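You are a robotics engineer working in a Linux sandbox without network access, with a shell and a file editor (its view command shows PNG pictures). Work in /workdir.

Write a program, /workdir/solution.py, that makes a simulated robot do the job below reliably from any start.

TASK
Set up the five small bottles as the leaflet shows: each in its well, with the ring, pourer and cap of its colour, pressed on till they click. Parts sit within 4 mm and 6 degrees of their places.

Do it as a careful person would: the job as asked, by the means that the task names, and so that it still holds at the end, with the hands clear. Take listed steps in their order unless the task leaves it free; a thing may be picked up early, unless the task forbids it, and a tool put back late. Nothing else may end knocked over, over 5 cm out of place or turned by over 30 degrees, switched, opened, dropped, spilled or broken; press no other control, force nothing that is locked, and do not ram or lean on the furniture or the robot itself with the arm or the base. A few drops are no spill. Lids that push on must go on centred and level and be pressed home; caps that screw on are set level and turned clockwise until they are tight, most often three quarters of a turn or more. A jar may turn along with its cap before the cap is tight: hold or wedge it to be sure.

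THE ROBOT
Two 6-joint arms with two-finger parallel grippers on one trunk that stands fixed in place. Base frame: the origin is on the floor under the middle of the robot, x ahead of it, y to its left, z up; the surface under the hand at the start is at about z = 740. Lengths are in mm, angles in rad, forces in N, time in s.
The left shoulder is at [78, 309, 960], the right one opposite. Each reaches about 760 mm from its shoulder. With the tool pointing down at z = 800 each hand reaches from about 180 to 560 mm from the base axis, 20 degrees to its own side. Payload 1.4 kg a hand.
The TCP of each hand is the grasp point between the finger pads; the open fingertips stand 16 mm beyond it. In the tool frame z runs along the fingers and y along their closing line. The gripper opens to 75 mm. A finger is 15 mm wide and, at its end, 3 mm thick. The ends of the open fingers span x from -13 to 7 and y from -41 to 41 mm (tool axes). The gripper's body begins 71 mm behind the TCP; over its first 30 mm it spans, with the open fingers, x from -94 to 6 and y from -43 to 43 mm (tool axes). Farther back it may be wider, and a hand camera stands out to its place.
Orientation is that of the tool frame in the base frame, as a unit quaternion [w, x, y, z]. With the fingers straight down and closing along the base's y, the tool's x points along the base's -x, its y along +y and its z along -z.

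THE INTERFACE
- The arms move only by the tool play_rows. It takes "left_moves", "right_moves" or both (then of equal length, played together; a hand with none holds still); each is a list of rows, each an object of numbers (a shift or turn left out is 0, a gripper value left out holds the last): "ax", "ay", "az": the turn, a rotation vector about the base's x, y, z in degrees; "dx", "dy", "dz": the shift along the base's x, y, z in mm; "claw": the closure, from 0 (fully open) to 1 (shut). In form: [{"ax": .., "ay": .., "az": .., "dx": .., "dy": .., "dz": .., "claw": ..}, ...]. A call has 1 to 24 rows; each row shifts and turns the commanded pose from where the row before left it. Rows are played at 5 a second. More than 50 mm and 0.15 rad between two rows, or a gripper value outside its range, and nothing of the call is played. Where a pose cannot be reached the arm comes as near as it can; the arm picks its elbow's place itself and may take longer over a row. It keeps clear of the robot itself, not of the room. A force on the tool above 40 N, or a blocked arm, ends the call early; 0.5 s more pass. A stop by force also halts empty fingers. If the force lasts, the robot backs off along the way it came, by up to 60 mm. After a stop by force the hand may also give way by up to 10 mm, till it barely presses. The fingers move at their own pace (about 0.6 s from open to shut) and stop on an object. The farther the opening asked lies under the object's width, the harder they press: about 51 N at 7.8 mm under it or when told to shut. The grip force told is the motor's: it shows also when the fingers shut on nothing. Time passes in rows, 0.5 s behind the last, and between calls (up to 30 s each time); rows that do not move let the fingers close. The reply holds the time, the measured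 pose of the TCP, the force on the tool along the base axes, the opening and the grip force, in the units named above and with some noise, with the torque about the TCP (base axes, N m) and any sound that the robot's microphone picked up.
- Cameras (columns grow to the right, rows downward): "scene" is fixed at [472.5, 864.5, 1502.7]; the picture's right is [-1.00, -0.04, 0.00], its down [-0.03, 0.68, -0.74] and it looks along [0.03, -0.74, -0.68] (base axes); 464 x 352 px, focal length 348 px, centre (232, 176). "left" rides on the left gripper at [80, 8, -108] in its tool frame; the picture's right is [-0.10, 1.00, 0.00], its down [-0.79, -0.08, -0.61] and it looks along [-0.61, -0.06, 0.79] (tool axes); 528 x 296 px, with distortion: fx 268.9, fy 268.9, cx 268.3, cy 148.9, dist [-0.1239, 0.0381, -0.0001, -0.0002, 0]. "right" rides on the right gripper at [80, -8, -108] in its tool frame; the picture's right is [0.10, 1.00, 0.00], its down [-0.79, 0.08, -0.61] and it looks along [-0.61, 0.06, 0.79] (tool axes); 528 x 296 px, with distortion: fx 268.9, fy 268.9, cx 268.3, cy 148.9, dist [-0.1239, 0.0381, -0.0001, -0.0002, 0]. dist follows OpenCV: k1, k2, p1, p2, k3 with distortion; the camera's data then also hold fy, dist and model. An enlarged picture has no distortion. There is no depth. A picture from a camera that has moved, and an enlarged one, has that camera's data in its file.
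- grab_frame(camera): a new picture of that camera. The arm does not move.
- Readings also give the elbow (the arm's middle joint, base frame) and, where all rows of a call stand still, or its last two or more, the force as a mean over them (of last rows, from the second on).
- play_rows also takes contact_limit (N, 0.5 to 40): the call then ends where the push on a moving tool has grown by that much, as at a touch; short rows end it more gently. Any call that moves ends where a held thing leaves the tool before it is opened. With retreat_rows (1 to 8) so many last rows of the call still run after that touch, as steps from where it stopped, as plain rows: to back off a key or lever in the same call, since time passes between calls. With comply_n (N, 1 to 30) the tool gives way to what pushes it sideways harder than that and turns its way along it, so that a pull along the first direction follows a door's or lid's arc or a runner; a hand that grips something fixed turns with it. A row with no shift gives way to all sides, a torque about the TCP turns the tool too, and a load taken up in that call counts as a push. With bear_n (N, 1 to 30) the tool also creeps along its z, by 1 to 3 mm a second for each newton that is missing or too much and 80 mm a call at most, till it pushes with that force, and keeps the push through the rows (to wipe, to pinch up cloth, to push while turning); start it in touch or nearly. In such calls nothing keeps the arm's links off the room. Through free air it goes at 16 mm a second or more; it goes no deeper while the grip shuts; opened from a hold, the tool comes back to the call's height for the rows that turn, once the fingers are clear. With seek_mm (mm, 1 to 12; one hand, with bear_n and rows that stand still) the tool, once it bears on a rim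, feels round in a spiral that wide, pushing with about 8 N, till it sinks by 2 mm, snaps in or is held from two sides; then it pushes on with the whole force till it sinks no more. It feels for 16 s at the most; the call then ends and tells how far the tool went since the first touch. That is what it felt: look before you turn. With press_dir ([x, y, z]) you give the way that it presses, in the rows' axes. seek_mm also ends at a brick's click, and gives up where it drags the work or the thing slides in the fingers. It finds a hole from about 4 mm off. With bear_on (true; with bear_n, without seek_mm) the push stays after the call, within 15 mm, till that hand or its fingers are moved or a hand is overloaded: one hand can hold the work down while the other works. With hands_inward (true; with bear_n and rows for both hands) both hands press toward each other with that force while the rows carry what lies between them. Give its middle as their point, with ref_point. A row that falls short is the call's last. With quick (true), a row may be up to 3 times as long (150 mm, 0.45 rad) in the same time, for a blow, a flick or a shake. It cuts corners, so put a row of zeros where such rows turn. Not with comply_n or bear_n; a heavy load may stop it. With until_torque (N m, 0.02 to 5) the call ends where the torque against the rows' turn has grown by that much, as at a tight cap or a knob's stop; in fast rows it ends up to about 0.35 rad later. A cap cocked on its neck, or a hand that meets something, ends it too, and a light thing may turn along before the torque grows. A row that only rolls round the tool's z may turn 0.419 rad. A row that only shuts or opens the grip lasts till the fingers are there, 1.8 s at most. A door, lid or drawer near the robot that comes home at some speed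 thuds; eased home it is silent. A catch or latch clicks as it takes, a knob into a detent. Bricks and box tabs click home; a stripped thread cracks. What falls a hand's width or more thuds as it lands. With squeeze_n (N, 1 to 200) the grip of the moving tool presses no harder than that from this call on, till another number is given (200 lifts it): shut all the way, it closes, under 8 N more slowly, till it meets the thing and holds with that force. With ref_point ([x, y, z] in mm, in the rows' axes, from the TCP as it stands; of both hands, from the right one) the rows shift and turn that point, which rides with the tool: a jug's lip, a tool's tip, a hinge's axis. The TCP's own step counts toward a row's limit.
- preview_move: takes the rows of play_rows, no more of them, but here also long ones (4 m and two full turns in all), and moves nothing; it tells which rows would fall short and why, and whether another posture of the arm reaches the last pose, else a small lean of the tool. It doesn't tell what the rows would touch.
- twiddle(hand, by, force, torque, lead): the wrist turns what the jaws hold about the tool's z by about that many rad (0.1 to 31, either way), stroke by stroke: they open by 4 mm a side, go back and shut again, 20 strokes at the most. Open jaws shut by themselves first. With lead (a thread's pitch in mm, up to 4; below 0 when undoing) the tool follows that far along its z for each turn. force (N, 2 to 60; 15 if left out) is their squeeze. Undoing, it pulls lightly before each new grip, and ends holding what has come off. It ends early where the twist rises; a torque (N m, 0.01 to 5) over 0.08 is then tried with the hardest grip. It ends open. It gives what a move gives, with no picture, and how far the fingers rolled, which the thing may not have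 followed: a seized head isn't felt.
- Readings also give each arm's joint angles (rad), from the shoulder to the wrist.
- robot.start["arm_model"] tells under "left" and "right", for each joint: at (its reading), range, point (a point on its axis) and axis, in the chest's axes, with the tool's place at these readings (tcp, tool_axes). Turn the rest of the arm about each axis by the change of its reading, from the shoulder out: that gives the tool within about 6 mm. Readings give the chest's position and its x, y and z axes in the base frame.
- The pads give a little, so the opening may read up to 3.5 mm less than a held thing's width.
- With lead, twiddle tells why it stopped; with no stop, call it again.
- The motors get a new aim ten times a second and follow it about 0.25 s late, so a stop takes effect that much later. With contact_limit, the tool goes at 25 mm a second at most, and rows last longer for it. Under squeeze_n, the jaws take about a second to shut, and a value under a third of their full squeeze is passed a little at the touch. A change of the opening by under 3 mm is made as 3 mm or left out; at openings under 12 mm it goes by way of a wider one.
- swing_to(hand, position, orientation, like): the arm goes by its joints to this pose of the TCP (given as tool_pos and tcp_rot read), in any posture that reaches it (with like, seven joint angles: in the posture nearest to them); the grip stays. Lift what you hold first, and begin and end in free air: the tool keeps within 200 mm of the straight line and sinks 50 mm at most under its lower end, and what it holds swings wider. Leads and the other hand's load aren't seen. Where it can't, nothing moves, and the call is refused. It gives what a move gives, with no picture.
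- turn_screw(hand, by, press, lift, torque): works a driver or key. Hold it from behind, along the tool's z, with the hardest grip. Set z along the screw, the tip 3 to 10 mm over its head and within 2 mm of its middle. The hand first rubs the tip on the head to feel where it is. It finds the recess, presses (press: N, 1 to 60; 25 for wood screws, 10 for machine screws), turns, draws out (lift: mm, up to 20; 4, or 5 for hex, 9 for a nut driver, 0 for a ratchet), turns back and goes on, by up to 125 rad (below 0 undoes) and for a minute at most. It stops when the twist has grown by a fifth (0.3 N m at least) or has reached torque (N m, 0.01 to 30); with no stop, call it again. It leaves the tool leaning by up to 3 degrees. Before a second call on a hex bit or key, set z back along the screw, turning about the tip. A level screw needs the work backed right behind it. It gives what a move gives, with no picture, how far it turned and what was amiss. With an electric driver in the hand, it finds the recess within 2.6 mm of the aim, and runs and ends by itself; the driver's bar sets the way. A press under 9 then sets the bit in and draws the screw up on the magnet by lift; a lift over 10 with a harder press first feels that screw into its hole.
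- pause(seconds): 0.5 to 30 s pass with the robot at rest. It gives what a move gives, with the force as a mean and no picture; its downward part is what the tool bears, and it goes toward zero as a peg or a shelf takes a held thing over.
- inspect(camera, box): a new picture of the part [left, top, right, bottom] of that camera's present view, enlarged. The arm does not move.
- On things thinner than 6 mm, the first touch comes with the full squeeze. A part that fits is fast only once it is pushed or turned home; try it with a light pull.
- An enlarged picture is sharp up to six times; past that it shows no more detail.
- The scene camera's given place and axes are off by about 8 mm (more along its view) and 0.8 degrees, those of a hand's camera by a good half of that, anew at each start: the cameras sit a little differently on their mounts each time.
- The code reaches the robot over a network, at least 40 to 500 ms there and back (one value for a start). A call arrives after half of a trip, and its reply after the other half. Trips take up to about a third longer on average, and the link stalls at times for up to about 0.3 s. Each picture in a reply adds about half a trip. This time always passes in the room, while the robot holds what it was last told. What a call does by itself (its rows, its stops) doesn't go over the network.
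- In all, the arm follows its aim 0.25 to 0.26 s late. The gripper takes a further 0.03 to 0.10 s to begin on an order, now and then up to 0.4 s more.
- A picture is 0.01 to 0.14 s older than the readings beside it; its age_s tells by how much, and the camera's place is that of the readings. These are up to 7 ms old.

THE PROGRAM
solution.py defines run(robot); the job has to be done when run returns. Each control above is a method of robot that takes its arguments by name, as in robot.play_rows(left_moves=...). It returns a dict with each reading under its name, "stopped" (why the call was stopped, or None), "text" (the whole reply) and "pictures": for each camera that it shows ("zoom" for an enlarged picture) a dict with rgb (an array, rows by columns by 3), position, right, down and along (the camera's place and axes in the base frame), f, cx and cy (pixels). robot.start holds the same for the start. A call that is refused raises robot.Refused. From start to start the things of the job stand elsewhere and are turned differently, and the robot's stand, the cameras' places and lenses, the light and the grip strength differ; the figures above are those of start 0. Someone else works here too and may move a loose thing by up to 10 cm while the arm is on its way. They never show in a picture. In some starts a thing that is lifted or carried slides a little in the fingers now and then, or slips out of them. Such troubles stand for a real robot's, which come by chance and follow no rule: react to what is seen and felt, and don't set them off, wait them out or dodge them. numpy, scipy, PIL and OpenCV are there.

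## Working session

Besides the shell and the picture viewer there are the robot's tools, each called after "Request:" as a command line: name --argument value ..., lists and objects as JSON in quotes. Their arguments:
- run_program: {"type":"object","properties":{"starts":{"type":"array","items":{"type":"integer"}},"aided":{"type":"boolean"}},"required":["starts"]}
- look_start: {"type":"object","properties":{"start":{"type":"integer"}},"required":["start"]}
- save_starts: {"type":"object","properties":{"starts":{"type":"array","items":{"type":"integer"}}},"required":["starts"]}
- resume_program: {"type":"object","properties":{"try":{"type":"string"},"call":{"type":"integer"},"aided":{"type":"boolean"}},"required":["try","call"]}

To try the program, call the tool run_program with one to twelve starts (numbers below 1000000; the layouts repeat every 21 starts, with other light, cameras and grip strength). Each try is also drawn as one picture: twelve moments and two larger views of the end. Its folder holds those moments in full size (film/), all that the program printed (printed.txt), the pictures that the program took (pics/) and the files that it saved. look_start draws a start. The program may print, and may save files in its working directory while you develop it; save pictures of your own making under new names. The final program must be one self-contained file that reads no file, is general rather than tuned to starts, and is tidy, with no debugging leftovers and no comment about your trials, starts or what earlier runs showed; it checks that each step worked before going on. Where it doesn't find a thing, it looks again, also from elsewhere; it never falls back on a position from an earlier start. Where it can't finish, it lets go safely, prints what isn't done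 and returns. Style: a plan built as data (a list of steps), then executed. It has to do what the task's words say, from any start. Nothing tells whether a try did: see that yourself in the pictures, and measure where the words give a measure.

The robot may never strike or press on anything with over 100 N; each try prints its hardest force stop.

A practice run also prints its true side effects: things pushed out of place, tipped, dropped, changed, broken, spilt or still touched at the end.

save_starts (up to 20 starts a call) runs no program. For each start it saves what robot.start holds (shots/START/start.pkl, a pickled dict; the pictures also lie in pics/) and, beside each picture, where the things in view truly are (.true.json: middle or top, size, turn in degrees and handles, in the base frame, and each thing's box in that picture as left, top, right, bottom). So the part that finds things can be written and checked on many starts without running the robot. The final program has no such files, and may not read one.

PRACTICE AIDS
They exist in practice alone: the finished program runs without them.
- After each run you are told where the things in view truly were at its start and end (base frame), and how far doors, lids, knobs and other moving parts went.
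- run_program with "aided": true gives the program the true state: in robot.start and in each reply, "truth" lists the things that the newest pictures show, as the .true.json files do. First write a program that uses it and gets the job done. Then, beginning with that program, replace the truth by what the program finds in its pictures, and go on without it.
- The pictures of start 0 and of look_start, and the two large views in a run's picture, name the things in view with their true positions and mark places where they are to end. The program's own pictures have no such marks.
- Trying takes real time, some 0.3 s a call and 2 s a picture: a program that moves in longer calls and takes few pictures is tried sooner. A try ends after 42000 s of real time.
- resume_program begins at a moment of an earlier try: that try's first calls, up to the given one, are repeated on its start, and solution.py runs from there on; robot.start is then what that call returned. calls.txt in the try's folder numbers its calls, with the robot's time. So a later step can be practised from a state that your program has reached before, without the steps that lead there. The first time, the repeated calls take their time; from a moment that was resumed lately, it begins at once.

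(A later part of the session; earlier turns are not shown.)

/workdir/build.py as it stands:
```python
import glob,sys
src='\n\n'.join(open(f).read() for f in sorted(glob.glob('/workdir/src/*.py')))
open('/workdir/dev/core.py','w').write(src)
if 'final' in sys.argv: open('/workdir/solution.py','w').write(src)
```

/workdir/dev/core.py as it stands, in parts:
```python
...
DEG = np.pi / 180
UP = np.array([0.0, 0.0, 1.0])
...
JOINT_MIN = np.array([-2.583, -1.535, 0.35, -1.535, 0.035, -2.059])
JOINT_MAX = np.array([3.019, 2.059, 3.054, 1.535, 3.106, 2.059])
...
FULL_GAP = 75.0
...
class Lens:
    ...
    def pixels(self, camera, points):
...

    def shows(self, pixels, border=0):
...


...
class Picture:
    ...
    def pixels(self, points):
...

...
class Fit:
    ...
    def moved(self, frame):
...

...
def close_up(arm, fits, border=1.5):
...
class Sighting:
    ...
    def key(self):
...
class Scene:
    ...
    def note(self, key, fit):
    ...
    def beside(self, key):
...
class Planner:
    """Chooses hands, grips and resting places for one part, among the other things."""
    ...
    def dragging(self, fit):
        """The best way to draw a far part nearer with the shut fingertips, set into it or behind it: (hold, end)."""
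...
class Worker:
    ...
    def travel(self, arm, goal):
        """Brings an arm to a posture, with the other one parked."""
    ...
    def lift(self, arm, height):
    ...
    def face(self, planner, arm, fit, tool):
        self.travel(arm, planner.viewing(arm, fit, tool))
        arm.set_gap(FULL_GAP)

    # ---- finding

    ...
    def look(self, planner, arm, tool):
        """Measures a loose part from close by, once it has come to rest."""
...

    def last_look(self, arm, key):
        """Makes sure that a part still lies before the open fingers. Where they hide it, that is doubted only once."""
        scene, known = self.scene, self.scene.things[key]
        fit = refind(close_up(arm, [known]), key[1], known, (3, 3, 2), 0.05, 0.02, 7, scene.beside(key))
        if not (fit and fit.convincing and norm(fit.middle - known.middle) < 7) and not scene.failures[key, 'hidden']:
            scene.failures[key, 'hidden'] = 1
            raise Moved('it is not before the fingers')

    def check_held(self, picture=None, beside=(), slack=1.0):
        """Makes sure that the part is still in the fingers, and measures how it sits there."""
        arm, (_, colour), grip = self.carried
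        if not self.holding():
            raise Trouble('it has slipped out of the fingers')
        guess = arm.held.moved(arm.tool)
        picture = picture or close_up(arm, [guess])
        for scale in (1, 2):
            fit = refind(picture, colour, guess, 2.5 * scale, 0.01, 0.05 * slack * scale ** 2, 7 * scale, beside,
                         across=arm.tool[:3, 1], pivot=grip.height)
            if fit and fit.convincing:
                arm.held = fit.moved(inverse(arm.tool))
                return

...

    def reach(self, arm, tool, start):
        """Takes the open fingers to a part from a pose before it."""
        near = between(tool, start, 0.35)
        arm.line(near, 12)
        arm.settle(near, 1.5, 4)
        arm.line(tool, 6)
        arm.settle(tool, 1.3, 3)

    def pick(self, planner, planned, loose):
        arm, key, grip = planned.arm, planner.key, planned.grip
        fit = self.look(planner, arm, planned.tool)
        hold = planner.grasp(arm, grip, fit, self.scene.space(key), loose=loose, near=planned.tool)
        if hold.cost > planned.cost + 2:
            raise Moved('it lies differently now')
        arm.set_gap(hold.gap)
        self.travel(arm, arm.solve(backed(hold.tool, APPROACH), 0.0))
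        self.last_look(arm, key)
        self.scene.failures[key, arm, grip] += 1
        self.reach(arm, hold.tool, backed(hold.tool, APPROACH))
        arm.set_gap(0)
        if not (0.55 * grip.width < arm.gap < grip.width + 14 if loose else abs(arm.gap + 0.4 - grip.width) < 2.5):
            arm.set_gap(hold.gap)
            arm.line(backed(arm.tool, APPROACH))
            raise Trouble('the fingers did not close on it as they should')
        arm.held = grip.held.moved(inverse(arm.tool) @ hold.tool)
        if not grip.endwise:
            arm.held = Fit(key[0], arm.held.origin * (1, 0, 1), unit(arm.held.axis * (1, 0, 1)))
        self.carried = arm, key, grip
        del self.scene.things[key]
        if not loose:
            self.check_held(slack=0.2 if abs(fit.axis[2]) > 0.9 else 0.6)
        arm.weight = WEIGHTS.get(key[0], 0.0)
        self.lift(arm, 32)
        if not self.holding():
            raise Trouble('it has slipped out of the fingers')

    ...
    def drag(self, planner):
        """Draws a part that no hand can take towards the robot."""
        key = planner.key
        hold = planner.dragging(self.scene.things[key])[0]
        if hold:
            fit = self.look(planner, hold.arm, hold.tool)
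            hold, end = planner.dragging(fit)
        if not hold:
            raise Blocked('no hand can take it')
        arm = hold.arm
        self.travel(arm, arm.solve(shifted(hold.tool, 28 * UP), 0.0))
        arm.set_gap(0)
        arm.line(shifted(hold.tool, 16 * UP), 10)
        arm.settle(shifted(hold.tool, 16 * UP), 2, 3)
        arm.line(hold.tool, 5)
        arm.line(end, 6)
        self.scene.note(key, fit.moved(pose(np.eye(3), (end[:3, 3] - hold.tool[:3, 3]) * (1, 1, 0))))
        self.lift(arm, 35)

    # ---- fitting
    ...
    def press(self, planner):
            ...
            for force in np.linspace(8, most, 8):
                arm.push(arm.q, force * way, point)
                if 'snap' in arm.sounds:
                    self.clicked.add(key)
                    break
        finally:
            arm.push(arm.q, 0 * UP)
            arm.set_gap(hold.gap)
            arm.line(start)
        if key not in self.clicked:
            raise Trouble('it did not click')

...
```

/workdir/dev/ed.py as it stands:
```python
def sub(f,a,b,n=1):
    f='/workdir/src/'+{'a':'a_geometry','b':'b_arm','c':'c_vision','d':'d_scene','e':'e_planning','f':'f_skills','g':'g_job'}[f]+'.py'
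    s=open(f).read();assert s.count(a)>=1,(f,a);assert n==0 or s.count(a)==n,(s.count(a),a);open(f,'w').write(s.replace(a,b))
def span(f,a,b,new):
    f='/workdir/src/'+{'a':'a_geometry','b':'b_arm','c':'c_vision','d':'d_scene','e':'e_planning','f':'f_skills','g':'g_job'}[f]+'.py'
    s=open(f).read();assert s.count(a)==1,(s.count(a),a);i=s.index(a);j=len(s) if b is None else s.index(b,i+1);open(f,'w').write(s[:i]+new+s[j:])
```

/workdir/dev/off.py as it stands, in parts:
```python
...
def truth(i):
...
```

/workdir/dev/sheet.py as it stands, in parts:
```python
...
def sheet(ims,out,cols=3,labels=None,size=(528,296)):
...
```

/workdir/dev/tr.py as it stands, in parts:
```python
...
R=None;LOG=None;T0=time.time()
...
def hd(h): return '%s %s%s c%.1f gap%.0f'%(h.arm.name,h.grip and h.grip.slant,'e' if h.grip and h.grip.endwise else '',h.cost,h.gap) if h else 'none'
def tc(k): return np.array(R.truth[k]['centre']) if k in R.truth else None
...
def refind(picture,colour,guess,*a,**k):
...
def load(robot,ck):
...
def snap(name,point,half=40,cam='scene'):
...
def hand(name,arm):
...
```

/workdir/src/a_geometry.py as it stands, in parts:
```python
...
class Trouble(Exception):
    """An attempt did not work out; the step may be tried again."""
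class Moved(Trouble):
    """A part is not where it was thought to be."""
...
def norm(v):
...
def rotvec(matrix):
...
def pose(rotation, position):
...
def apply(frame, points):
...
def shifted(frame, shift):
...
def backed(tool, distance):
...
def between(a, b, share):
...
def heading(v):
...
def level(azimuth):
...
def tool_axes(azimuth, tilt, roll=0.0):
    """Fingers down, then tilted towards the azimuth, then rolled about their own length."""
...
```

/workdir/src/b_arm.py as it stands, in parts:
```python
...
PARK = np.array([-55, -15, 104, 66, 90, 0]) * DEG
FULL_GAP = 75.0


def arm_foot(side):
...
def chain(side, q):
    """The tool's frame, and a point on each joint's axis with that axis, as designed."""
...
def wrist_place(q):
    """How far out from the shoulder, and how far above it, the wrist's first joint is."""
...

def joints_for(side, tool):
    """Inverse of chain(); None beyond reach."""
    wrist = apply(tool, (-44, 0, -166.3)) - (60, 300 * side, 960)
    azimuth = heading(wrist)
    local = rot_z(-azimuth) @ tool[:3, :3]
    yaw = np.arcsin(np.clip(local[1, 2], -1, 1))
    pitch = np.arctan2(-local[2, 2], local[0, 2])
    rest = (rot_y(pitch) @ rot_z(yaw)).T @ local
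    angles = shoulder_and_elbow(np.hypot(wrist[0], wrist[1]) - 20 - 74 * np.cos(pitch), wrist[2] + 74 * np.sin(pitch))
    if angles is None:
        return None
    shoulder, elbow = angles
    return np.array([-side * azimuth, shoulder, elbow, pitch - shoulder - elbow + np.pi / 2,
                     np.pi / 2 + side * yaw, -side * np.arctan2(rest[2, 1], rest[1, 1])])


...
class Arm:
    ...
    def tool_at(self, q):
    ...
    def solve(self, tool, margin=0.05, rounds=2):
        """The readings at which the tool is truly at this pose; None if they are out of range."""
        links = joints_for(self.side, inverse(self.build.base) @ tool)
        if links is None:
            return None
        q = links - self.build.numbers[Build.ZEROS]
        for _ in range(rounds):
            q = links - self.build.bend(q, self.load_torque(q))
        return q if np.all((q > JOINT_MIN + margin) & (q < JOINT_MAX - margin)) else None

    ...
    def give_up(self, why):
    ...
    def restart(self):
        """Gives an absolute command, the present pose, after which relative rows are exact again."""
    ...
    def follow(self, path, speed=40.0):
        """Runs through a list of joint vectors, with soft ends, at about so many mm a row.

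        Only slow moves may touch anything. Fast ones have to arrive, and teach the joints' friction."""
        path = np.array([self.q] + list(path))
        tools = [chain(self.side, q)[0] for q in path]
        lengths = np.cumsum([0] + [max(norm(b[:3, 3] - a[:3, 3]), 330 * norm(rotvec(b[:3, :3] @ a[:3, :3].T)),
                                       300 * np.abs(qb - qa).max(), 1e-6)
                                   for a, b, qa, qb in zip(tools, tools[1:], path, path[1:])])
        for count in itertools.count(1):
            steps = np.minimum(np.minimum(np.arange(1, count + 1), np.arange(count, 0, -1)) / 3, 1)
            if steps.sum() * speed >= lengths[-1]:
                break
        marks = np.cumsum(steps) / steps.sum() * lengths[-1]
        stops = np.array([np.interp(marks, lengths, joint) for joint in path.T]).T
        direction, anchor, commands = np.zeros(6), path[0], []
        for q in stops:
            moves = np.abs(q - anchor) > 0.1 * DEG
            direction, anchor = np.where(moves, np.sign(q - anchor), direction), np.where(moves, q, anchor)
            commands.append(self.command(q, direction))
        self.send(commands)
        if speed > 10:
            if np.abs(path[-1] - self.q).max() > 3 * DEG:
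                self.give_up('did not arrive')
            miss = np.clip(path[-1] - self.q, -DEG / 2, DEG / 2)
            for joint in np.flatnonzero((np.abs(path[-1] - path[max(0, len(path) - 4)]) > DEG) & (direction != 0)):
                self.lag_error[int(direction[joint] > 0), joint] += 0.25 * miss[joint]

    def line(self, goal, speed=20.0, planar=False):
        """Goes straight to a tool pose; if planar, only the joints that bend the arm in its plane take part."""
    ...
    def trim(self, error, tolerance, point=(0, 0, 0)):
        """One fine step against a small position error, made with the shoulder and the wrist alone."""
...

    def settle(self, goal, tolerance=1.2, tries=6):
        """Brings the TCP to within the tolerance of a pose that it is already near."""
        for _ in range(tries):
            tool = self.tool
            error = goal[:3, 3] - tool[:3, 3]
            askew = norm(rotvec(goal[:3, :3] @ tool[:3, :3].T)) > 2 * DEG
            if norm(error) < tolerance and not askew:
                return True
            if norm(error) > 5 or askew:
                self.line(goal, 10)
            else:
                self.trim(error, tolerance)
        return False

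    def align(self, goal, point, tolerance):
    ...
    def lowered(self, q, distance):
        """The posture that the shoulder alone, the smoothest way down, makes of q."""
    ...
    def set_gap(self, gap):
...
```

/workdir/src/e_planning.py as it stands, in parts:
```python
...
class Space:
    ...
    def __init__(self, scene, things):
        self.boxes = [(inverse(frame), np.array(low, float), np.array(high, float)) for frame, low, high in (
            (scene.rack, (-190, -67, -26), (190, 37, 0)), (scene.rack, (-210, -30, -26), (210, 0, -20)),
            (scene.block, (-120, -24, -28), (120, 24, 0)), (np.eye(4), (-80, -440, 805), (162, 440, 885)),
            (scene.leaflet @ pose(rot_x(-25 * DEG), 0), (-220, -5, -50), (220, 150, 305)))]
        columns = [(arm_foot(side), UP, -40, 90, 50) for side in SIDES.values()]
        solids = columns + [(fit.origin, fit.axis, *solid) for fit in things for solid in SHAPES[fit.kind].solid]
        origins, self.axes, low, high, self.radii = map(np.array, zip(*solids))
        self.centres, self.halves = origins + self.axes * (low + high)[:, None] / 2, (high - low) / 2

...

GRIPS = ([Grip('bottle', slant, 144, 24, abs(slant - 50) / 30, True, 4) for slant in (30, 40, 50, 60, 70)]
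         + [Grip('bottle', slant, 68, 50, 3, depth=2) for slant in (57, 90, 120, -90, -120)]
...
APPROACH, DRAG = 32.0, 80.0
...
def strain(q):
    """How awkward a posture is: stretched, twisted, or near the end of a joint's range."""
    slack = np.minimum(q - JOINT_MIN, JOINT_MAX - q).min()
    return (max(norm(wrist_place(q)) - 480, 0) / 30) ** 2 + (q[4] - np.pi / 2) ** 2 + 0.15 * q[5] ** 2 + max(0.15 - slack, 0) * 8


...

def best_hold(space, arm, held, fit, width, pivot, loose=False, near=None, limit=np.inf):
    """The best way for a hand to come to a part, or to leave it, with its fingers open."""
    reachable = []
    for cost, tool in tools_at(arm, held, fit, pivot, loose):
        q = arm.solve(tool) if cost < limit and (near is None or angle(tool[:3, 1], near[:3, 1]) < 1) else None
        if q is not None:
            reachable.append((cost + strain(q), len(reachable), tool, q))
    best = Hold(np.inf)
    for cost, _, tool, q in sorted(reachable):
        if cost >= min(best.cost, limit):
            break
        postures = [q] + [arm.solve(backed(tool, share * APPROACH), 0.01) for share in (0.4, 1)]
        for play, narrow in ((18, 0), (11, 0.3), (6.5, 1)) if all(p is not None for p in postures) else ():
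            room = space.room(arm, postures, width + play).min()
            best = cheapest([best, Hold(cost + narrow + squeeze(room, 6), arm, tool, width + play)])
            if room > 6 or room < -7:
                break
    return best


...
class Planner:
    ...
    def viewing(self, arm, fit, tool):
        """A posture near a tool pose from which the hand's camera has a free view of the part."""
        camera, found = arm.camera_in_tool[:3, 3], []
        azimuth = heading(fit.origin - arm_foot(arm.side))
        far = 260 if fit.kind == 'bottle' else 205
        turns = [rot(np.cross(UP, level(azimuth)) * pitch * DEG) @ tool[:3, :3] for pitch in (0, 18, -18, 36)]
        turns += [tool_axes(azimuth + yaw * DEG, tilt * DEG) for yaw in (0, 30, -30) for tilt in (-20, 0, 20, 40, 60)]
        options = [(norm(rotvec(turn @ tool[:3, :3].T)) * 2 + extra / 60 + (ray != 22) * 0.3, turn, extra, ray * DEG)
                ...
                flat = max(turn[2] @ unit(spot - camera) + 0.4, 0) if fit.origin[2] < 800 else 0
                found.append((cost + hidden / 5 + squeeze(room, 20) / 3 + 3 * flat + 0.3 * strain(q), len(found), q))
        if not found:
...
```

Request:
resume_program --try "037_start31" --call 164

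```text
start 31: the program ran to its end; ended at 199 s after 20 calls; force stops 0; side effects: none; picture: runs/046_start31/film.png
truly, at the start (base frame, mm): small vodka bottle middle [384.0, -113.0, 817.0], turned -104.0 degrees; orange neck ring middle [300.0, 249.0, 748.0], turned 154.0 degrees; small schnapps bottle middle [678.0, 533.0, 817.0], turned 84.0 degrees; red neck ring middle [449.0, 682.0, 748.0], turned -54.0 degrees; small puree bottle middle [438.0, -36.0, 817.0], turned -96.0 degrees; purple neck ring middle [374.0, 295.0, 748.0], turned 175.0 degrees; small cordial bottle middle [536.0, 640.0, 817.0], turned 168.0 degrees; green neck ring middle [357.0, 216.0, 748.0], turned -132.0 degrees; small syrup bottle middle [429.0, 417.0, 817.0], turned 56.0 degrees; blue neck ring middle [325.0, 380.0, 748.0], turned 35.0 degrees; orange pourer middle [230.0, 44.0, 753.0], turned -113.0 degrees; orange dust cap middle [400.0, 541.0, 749.0], turned -95.0 degrees; red pourer middle [535.0, -6.0, 752.0], turned -41.0 degrees; red dust cap middle [612.0, 436.0, 749.0], turned 118.0 degrees; purple pourer middle [511.0, 289.0, 776.0], turned 77.0 degrees; purple dust cap middle [598.0, 339.0, 749.0], turned -121.0 degrees
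truly, at the end (base frame, mm): small vodka bottle middle [384.0, -113.0, 817.0], turned -104.0 degrees; orange neck ring middle [300.0, 249.0, 748.0], turned 154.0 degrees; small schnapps bottle middle [678.0, 533.0, 817.0], turned 84.0 degrees; red neck ring middle [449.0, 682.0, 748.0], turned -54.0 degrees; small puree bottle middle [438.0, -36.0, 817.0], turned -96.0 degrees; purple neck ring middle [374.0, 295.0, 748.0], turned 175.0 degrees; small cordial bottle middle [536.0, 640.0, 817.0], turned 168.0 degrees; green neck ring middle [357.0, 216.0, 748.0], turned -132.0 degrees; small syrup bottle middle [429.0, 417.0, 817.0], turned 56.0 degrees; blue neck ring middle [325.0, 380.0, 748.0], turned 35.0 degrees; orange pourer middle [230.0, 44.0, 753.0], turned -113.0 degrees; orange dust cap middle [400.0, 541.0, 749.0], turned -95.0 degrees; red pourer middle [535.0, -6.0, 752.0], turned -41.0 degrees; red dust cap middle [612.0, 436.0, 749.0], turned 118.0 degrees; purple pourer middle [511.0, 289.0, 776.0], turned 77.0 degrees; purple dust cap middle [598.0, 339.0, 749.0], turned -121.0 degrees
every row is in reach
150 760 0 0 None  []
150 760 -20 0 None  []
150 760 20 0 None  []
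150 760 0 60 11 4.4 [-89. -38. -76.   5.] [171.4  70.8 836. ] ["the arm would meet the robot's body"]
150 760 0 -60 None  []
150 760 0 90 12 4.7 [-89. -38. -76.   5.] [171.7 102.4 836. ] ["the arm would meet the robot's body"]
150 760 0 -90 None  []
150 760 -15 -60 None  []
150 760 -20 60 9 10.3 [-89. -38. -76.   5.] [177.3  55.1 827.5] ["the arm would meet the robot's body"]
150 760 15 -60 20 -17.9 [  92.    9. -124.   22.] [166.1 135.7 865.9] ["the arm would meet the robot's body"]
0 760 0 0 None  []
0 760 0 -40 None  []
0 760 0 50 11 5.7 [-89. -38. -76.   5.] [172.7 -71.4 836. ] ["the arm would meet the robot's body"]
0 760 20 50 12 3.9 [-89. -38. -76.   5.] [170.9 -49.7 841. ] ["the arm would meet the robot's body"]
0 760 -20 0 -2  ['joint 4 at its end (1 is at the shoulder']
0 800 0 50 12 2.2 [-89. -38. -76.   5.] [169.2 -70.9 876. ] ["the arm would meet the robot's body"]
0 850 0 50 20 -9.1 [-43.3 -29.7 -31.    5.1] [152.7 -26.4 881. ] ["the arm would meet the robot's body"]
0 880 30 50 None  []
-50 760 30 0 None  []
-50 760 45 0 None  []
```

```bash
cd /workdir
cd dev && python3 - <<'E'
from ed import *
sub('b',"FULL_GAP = 75.0\n","FULL_GAP = 75.0\nSLACK = np.array([1, 1, 4, 1, 1, 1])        # The elbow needs more, as it is hard to command when nearly straight.\n")
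sub('b',"return q if np.all((q > JOINT_MIN + margin) & (q < JOINT_MAX - margin)) else None","return q if np.all((q > JOINT_MIN + margin * SLACK) & (q < JOINT_MAX - margin)) else None")
sub('b','''def joints_for(side, tool):''','''def stretched(q):
    """With a nearly straight elbow, the hand may be a finger's width off what the calibration says."""
    return q[2] < 52 * DEG


def apart(a, b):
    """How far two poses differ, in mm; a turn counts by the way of a point a forearm's length off."""
    return max(norm(b[:3, 3] - a[:3, 3]), 330 * norm(rotvec(b[:3, :3] @ a[:3, :3].T)))


def joints_for(side, tool):''')
sub('b','''        lengths = np.cumsum([0] + [max(norm(b[:3, 3] - a[:3, 3]), 330 * norm(rotvec(b[:3, :3] @ a[:3, :3].T)),
                                       300 * np.abs(qb - qa).max(), 1e-6)
''','''        lengths = np.cumsum([0] + [max(apart(a, b), 300 * np.abs(qb - qa).max(), 1e-6)
''')
sub('b','''        if speed > 10:
            if np.abs(path[-1] - self.q).max() > 3 * DEG:
                self.give_up('did not arrive')
            miss''','''        if speed > 10 and apart(tools[-1], chain(self.side, self.q)[0]) > 24:
            self.give_up('did not arrive')
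        if speed > 10 and not stretched(self.q):
            miss''')
sub('e',"(-80, -440, 805), (162, 440, 885)","(-80, -440, 805), (174, 440, 880)")
sub('e',"for slant in (30, 40, 50, 60, 70)]","for slant in (30, 40, 50, 60, 70, 80)]")
sub('e',"return (max(norm(wrist_place(q)) - 480, 0) / 30) ** 2","return (max(norm(wrist_place(q)) - 480, 0) / 20) ** 2")
sub('e','''def best_hold(space,''','''def before(arm, tool):
    """From where a hand comes to a part: along its fingers or, if that stretches the arm, by the shoulder alone."""
    q = arm.solve(tool, 0.0)
    return arm.tool_at(arm.lowered(q, -APPROACH)) if q is not None and stretched(q) else backed(tool, APPROACH)


def best_hold(space,''')
sub('e','''        postures = [q] + [arm.solve(backed(tool, share * APPROACH), 0.01) for share in (0.4, 1)]
        for play, narrow in ((18, 0), (11, 0.3), (6.5, 1)) if all(p is not None for p in postures) else ():
''','''        postures = [q] + [arm.solve(between(tool, before(arm, tool), share), 0.01) for share in (0.4, 1)]
        plays = [(44, 0)] * (stretched(q) and width < 30 and fit.kind == 'bottle') + [(18, 0), (11, 0.3), (6.5, 1)]
        for play, narrow in plays if all(p is not None for p in postures) else ():
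''')
sub('e',"            if room > 6 or room < -7:\n","            if room > 6 or room < -1 - play / 3:\n")
sub('e',"3 * flat + 0.3 * strain(q), len(found), q))","3 * flat + 0.3 * strain(q) + 3 * stretched(q),\n                              len(found), q))")
span('f','    def last_look(self','    def check_held','''    def last_look(self, arm, key):
        """Makes sure that a part still lies before the fingers; where they hide it, that is doubted only once.

        Gives how far a stretched arm has to aim beside it."""
        scene, known = self.scene, self.scene.things[key]
        if not arm.lens.shows(arm.lens.pixels(arm.tool @ arm.camera_in_tool, known.middle), -20):
            return np.zeros(3)
        scale = 3 if stretched(arm.q) else 1
        fit = refind(close_up(arm, [known], 1 + scale / 2), key[1], known, scale * np.array([3, 3, 2]), 0.05, 0.02,
                     7 * scale, scene.beside(key))
        if fit and fit.convincing and norm(fit.middle - known.middle) < 8 * scale:
            drift = fit.middle - known.middle
            return drift * (stretched(arm.q) and norm(drift) > 3.5 and fit.misfit < 0.3)
        if not scene.failures[key, 'hidden']:
            scene.failures[key, 'hidden'] = 1
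            raise Moved('it is not before the fingers')
        return np.zeros(3)

''')
sub('f','''        self.travel(arm, planner.viewing(arm, fit, tool))
        arm.set_gap(FULL_GAP)
''','''        self.travel(arm, planner.viewing(arm, fit, tool))
        arm.restart()
        arm.set_gap(FULL_GAP)
''')
sub('f','''        near = between(tool, start, 0.35)
        arm.line(near, 12)
        arm.settle(near, 1.5, 4)
        arm.line(tool, 6)
        arm.settle(tool, 1.3, 3)
''','''        for goal, speed, tolerance in ((between(tool, start, 0.35), 12, 1.5), (tool, 6, 1.3)):
            arm.line(goal, speed)
            arm.settle(goal, tolerance)
''')
sub('b','''    def settle(self, goal, tolerance=1.2, tries=6):
        """Brings the TCP to within the tolerance of a pose that it is already near."""
        for _ in range(tries):
            tool = self.tool
            error = goal[:3, 3] - tool[:3, 3]
            askew = norm(rotvec(goal[:3, :3] @ tool[:3, :3].T)) > 2 * DEG
            if norm(error) < tolerance and not askew:
                return True
            if norm(error) > 5 or askew:
                self.line(goal, 10)
            else:
                self.trim(error, tolerance)
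        return False
''','''    def settle(self, goal, tolerance):
        """Brings the TCP to within the tolerance of a pose that it is already near."""
        for attempt in range(4):
            tool = self.tool
            error = goal[:3, 3] - tool[:3, 3]
            askew = norm(rotvec(goal[:3, :3] @ tool[:3, :3].T)) > 2 * DEG
            if norm(error) < tolerance and not askew:
                return
            if norm(error) > 8 and attempt:
                self.give_up('met something')
            if norm(error) > 6 or askew:
                self.line(goal, 10)
            else:
                self.trim(error, tolerance)
''')
sub('f','''        arm.set_gap(hold.gap)
        self.travel(arm, arm.solve(backed(hold.tool, APPROACH), 0.0))
        self.last_look(arm, key)
        self.scene.failures[key, arm, grip] += 1
        self.reach(arm, hold.tool, backed(hold.tool, APPROACH))
        arm.set_gap(0)
''','''        start = self.approach(hold, key)
        self.scene.failures[key, arm, grip] += 1
        self.reach(arm, hold.tool, start)
        arm.set_gap(0)
''')
sub('f',"            arm.line(backed(arm.tool, APPROACH))\n            raise Trouble('the fingers did not close","            arm.line(start)\n            raise Trouble('the fingers did not close")
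sub('f','''    def reach(self, arm, tool, start):''','''    def approach(self, hold, key):
        """Brings a hand to just before a part and corrects the hold by a last look; gives the pose reached."""
        arm, start = hold.arm, before(hold.arm, hold.tool)
        arm.set_gap(hold.gap)
        self.travel(arm, arm.solve(start, 0.0))
        drift = self.last_look(arm, key)
        if drift.any():
            hold.tool, start = shifted(hold.tool, drift), shifted(start, drift)
            arm.line(start, 10)
        return start

    def reach(self, arm, tool, start):''')
sub('f',"self.check_held(slack=0.2 if","self.check_held(beside=self.scene.beside(key), slack=0.2 if")
sub('f','''        arm = hold.arm
        self.travel(arm, arm.solve(shifted(hold.tool, 28 * UP), 0.0))
        arm.set_gap(0)
        arm.line(shifted(hold.tool, 16 * UP), 10)
        arm.settle(shifted(hold.tool, 16 * UP), 2, 3)
        arm.line(hold.tool, 5)
        arm.line(end, 6)
        self.scene.note(key, fit.moved(pose(np.eye(3), (end[:3, 3] - hold.tool[:3, 3]) * (1, 1, 0))))
        self.lift(arm, 35)
''','''        arm, pull = hold.arm, (end[:3, 3] - hold.tool[:3, 3]) * (1, 1, 0)
        start = self.approach(hold, key)
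        self.reach(arm, hold.tool, start)
        arm.line(end, 6)
        self.scene.note(key, fit.moved(pose(np.eye(3), pull)))
        self.lift(arm, 35)
''')
E
cd .. && python3 build.py && grep -n "def dragging" -A20 src/e_planning.py | head -5
```

```text
362:    def dragging(self, fit):
363-        """The best way to draw a far part nearer with the shut fingertips, set into it or behind it: (hold, end)."""
364-        hollow, ways = fit.kind == 'ring' and abs(fit.axis[2]) > 0.9, []
365-        tip, balls = np.array([2.5, 0, 16]), part_balls(fit)[:, :3]
366-        for arm, swerve in itertools.product(self.scene.arms, np.array([0, 20, -20, 40, -40]) * DEG):
```

```bash
cd /workdir && sed -i "s/^wrap(Worker,'last_look'.*/wrap(Worker,'last_look',lambda w,a,k:log(' last look',a.q\/DEG),lambda r,w,a,k:r.any() and log(' drift',r))/" dev/tr.py && cat > solution.py <<'E'
import sys;sys.path.insert(0,'/workdir/dev')
import tr
from tr import *
def run(robot):
    w=tr.load(robot,'/workdir/runs/037_start21/ck_0310.pkl');key=('ring','red');a=w.arms[0]
    p=Planner(w.scene,key);h,end=p.dragging(w.scene.things[key])
    fit=w.look(p,a,h.tool);h,end=p.dragging(fit);print(hd(h),a.solve(h.tool,0)/DEG,'tip',apply(h.tool,(2.5,0,16)),fit.middle)
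    tip=np.array([2.5,0,16]);az=heading(fit.middle-arm_foot(1));out=level(az);roll=np.sign(h.tool[2,1])
    def at(x,z,tilt):
        T=tool_axes(az,tilt*DEG,90*DEG)
        if np.sign(T[2,1])!=roll: T=tool_axes(az,tilt*DEG,-90*DEG)
        return pose(T,np.r_[(fit.middle+x*out)[:2],z]-T@tip)
    t0=next(t for t in range(40,70) if a.solve(at(2,751.5,t),0.05) is not None);print('tilt',t0)
    h.tool=at(2,751.5,t0);start=w.approach(h,key);d=h.tool[:3,3]-at(2,751.5,t0)[:3,3];print('drift',d)
    k=[0]
    def shot():
        snap('s%d'%k[0],fit.middle+(-25,0,10),24);k[0]+=1;print('tip',apply(a.tool,tip)-d-fit.middle,a.q/DEG,'ring',tc(key),tr.R.truth.get(key,{}).get('tilt'))
    shot();w.reach(a,h.tool,start);shot();hand('h',a)
    for x,dt in((-6,2),(-14,5),(-24,8),(-40,12),(-70,16)):
        a.line(shifted(at(x,751,t0-dt),d*max(0,1+x/20)),4);shot()
    w.lift(a,35);shot()
E
```

```text
(no output)
```

Request:
resume_program --try "037_start21" --call 310 --aided true

```text
start 21: the program ran to its end; ended at 398 s after 41 calls; force stops 0; side effects: none; picture: runs/047_start21/film.png
truly, at the start (base frame, mm): small vodka bottle middle [493.0, -267.0, 817.0], turned 54.0 degrees; orange neck ring middle [729.0, 266.0, 748.0], turned 53.0 degrees; small schnapps bottle middle [478.0, 210.0, 817.0], turned 88.0 degrees; red neck ring middle [790.0, 394.0, 748.0], turned -34.0 degrees; small puree bottle middle [563.0, -225.0, 817.0], turned 180.0 degrees; purple neck ring middle [382.0, 52.0, 748.0], turned -104.0 degrees; small cordial bottle middle [584.0, 357.0, 817.0], turned 92.0 degrees; green neck ring middle [443.0, 374.0, 748.0], turned -179.0 degrees; small syrup bottle middle [551.0, 459.0, 817.0], turned -14.0 degrees; blue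 neck ring middle [436.0, 114.0, 748.0], turned -150.0 degrees; orange pourer middle [269.0, -133.0, 752.0], turned 102.0 degrees; orange dust cap middle [728.0, 338.0, 749.0], turned 66.0 degrees; red pourer middle [337.0, -302.0, 753.0], turned 111.0 degrees; red dust cap middle [490.0, 65.0, 749.0], turned 176.0 degrees; purple pourer middle [499.0, -152.0, 753.0], turned -172.0 degrees; purple dust cap middle [452.0, 491.0, 749.0], turned 74.0 degrees
truly, at the end (base frame, mm): small vodka bottle middle [619.0, 220.0, 823.0], turned 85.0 degrees; orange neck ring middle [729.0, 266.0, 748.0], turned 53.0 degrees; small schnapps bottle middle [599.0, 153.0, 823.0], turned 85.0 degrees; red neck ring middle [788.0, 393.0, 748.0], turned -34.0 degrees; small puree bottle middle [581.0, 81.0, 823.0], turned -153.0 degrees; purple neck ring middle [382.0, 52.0, 748.0], turned -104.0 degrees; small cordial bottle middle [562.0, 13.0, 823.0], turned 55.0 degrees; green neck ring middle [443.0, 374.0, 748.0], turned -179.0 degrees; small syrup bottle middle [543.0, -56.0, 823.0], turned -68.0 degrees; blue neck ring middle [436.0, 114.0, 748.0], turned -150.0 degrees; orange pourer middle [269.0, -133.0, 752.0], turned 102.0 degrees; orange dust cap middle [728.0, 338.0, 749.0], turned 66.0 degrees; red pourer middle [337.0, -302.0, 753.0], turned 111.0 degrees; red dust cap middle [490.0, 65.0, 749.0], turned 176.0 degrees; purple pourer middle [499.0, -152.0, 753.0], turned -172.0 degrees; purple dust cap middle [452.0, 491.0, 749.0], turned 74.0 degrees
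left None c2.1 gap0 [-12.2  92.   31.9  -4.7  84.6  86.4] tip [797.8 394.1 747. ] [797.8 394.1 748. ]
tilt 64
drift [ -0.  -14.1   1.7]
tip [11.2  2.3 39.7] [-10.9  87.   36.3  -8.4  85.6  87.3] ring [790. 394. 748.] 0
tip [2.8 0.9 5.8] [-10.9  89.7  36.3  -8.7  85.8  87. ] ring [791. 394. 748.] 0
tip [-5.8  6.4  5.5] [-11.5  86.6  40.9  -7.9  85.5  86.6] ring [789. 393. 748.] 0
tip [-12.9   8.    6.1] [-11.8  84.2  43.4  -5.5  85.1  86.2] ring [788. 393. 748.] 0
tip [-25.9   9.4  -1.2] [-12.3  82.   45.7  -1.1  84.7  85.7] ring [788. 393. 748.] 0
tip [-40.2   8.7   0.2] [-12.3  78.   50.9   1.2  85.2  85.4] ring [788. 393. 748.] 0
tip [-69.5   5.    1.4] [-12.6  70.9  62.2   1.2  85.1  84.9] ring [788. 393. 748.] 0
tip [-68.6   5.5  36.8] [-12.6  66.2  63.2   4.4  85.1  85. ] ring [788. 393. 748.] 0
```

```bash
cd /workdir && python3 -c "
import sys;sys.path.insert(0,'dev')
from sheet import sheet
d='runs/047_start21/'
sheet([d+'s%d.png'%i for i in range(7)]+[d+'h.png'],'pics/s.png',4,size=(400,300))"; cat runs/047_start21/trace.txt
```

```text
 314   365  measure ring [797.8 394.1 740. ] ax [  0   0 100] mis 0.03 cov 126 was [799.1 393.7 740. ]
 316   370  last look [-11.5  89.3  32.3  -6.3  84.6  86.8]
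 317   370     refind ring d [ -0.  -14.1   1.7] tilt 0.5 mis 0.03 cov 119
 317   370  drift [ -0.  -14.1   1.7]
 330   381  reached err [-0.7 -0.6 -2.1] turn 0.8
```

View /workdir/pics/s.png

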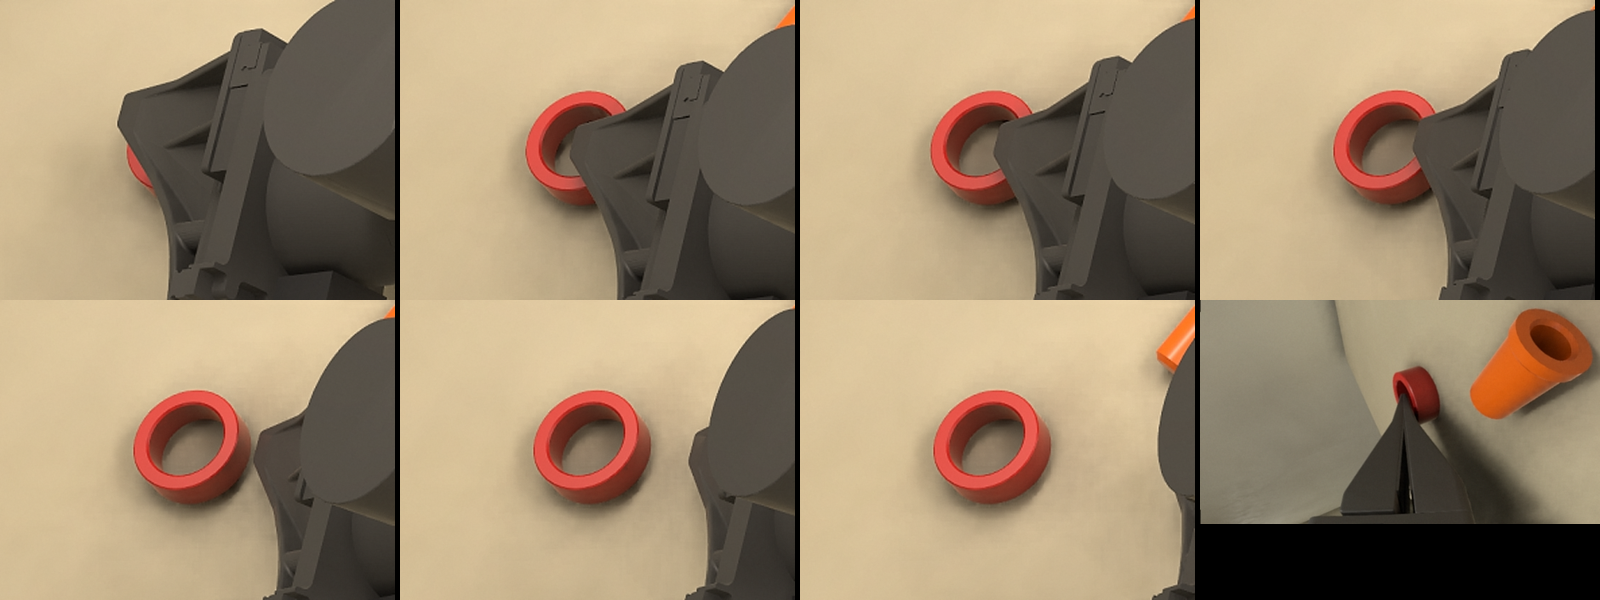

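```bash
cd /workdir && ls && wc -l src/*.py && cat build.py
```

```text
build.py
dev
pics
runs
shots
solution.py
src
start0
   118 src/a_geometry.py
   314 src/b_arm.py
   489 src/c_vision.py
   285 src/d_scene.py
   426 src/e_planning.py
   428 src/f_skills.py
    58 src/g_job.py
  2118 total
import glob,sys
src='\n\n'.join(open(f).read() for f in sorted(glob.glob('/workdir/src/*.py')))
open('/workdir/dev/core.py','w').write(src)
if 'final' in sys.argv: open('/workdir/solution.py','w').write(src)
```

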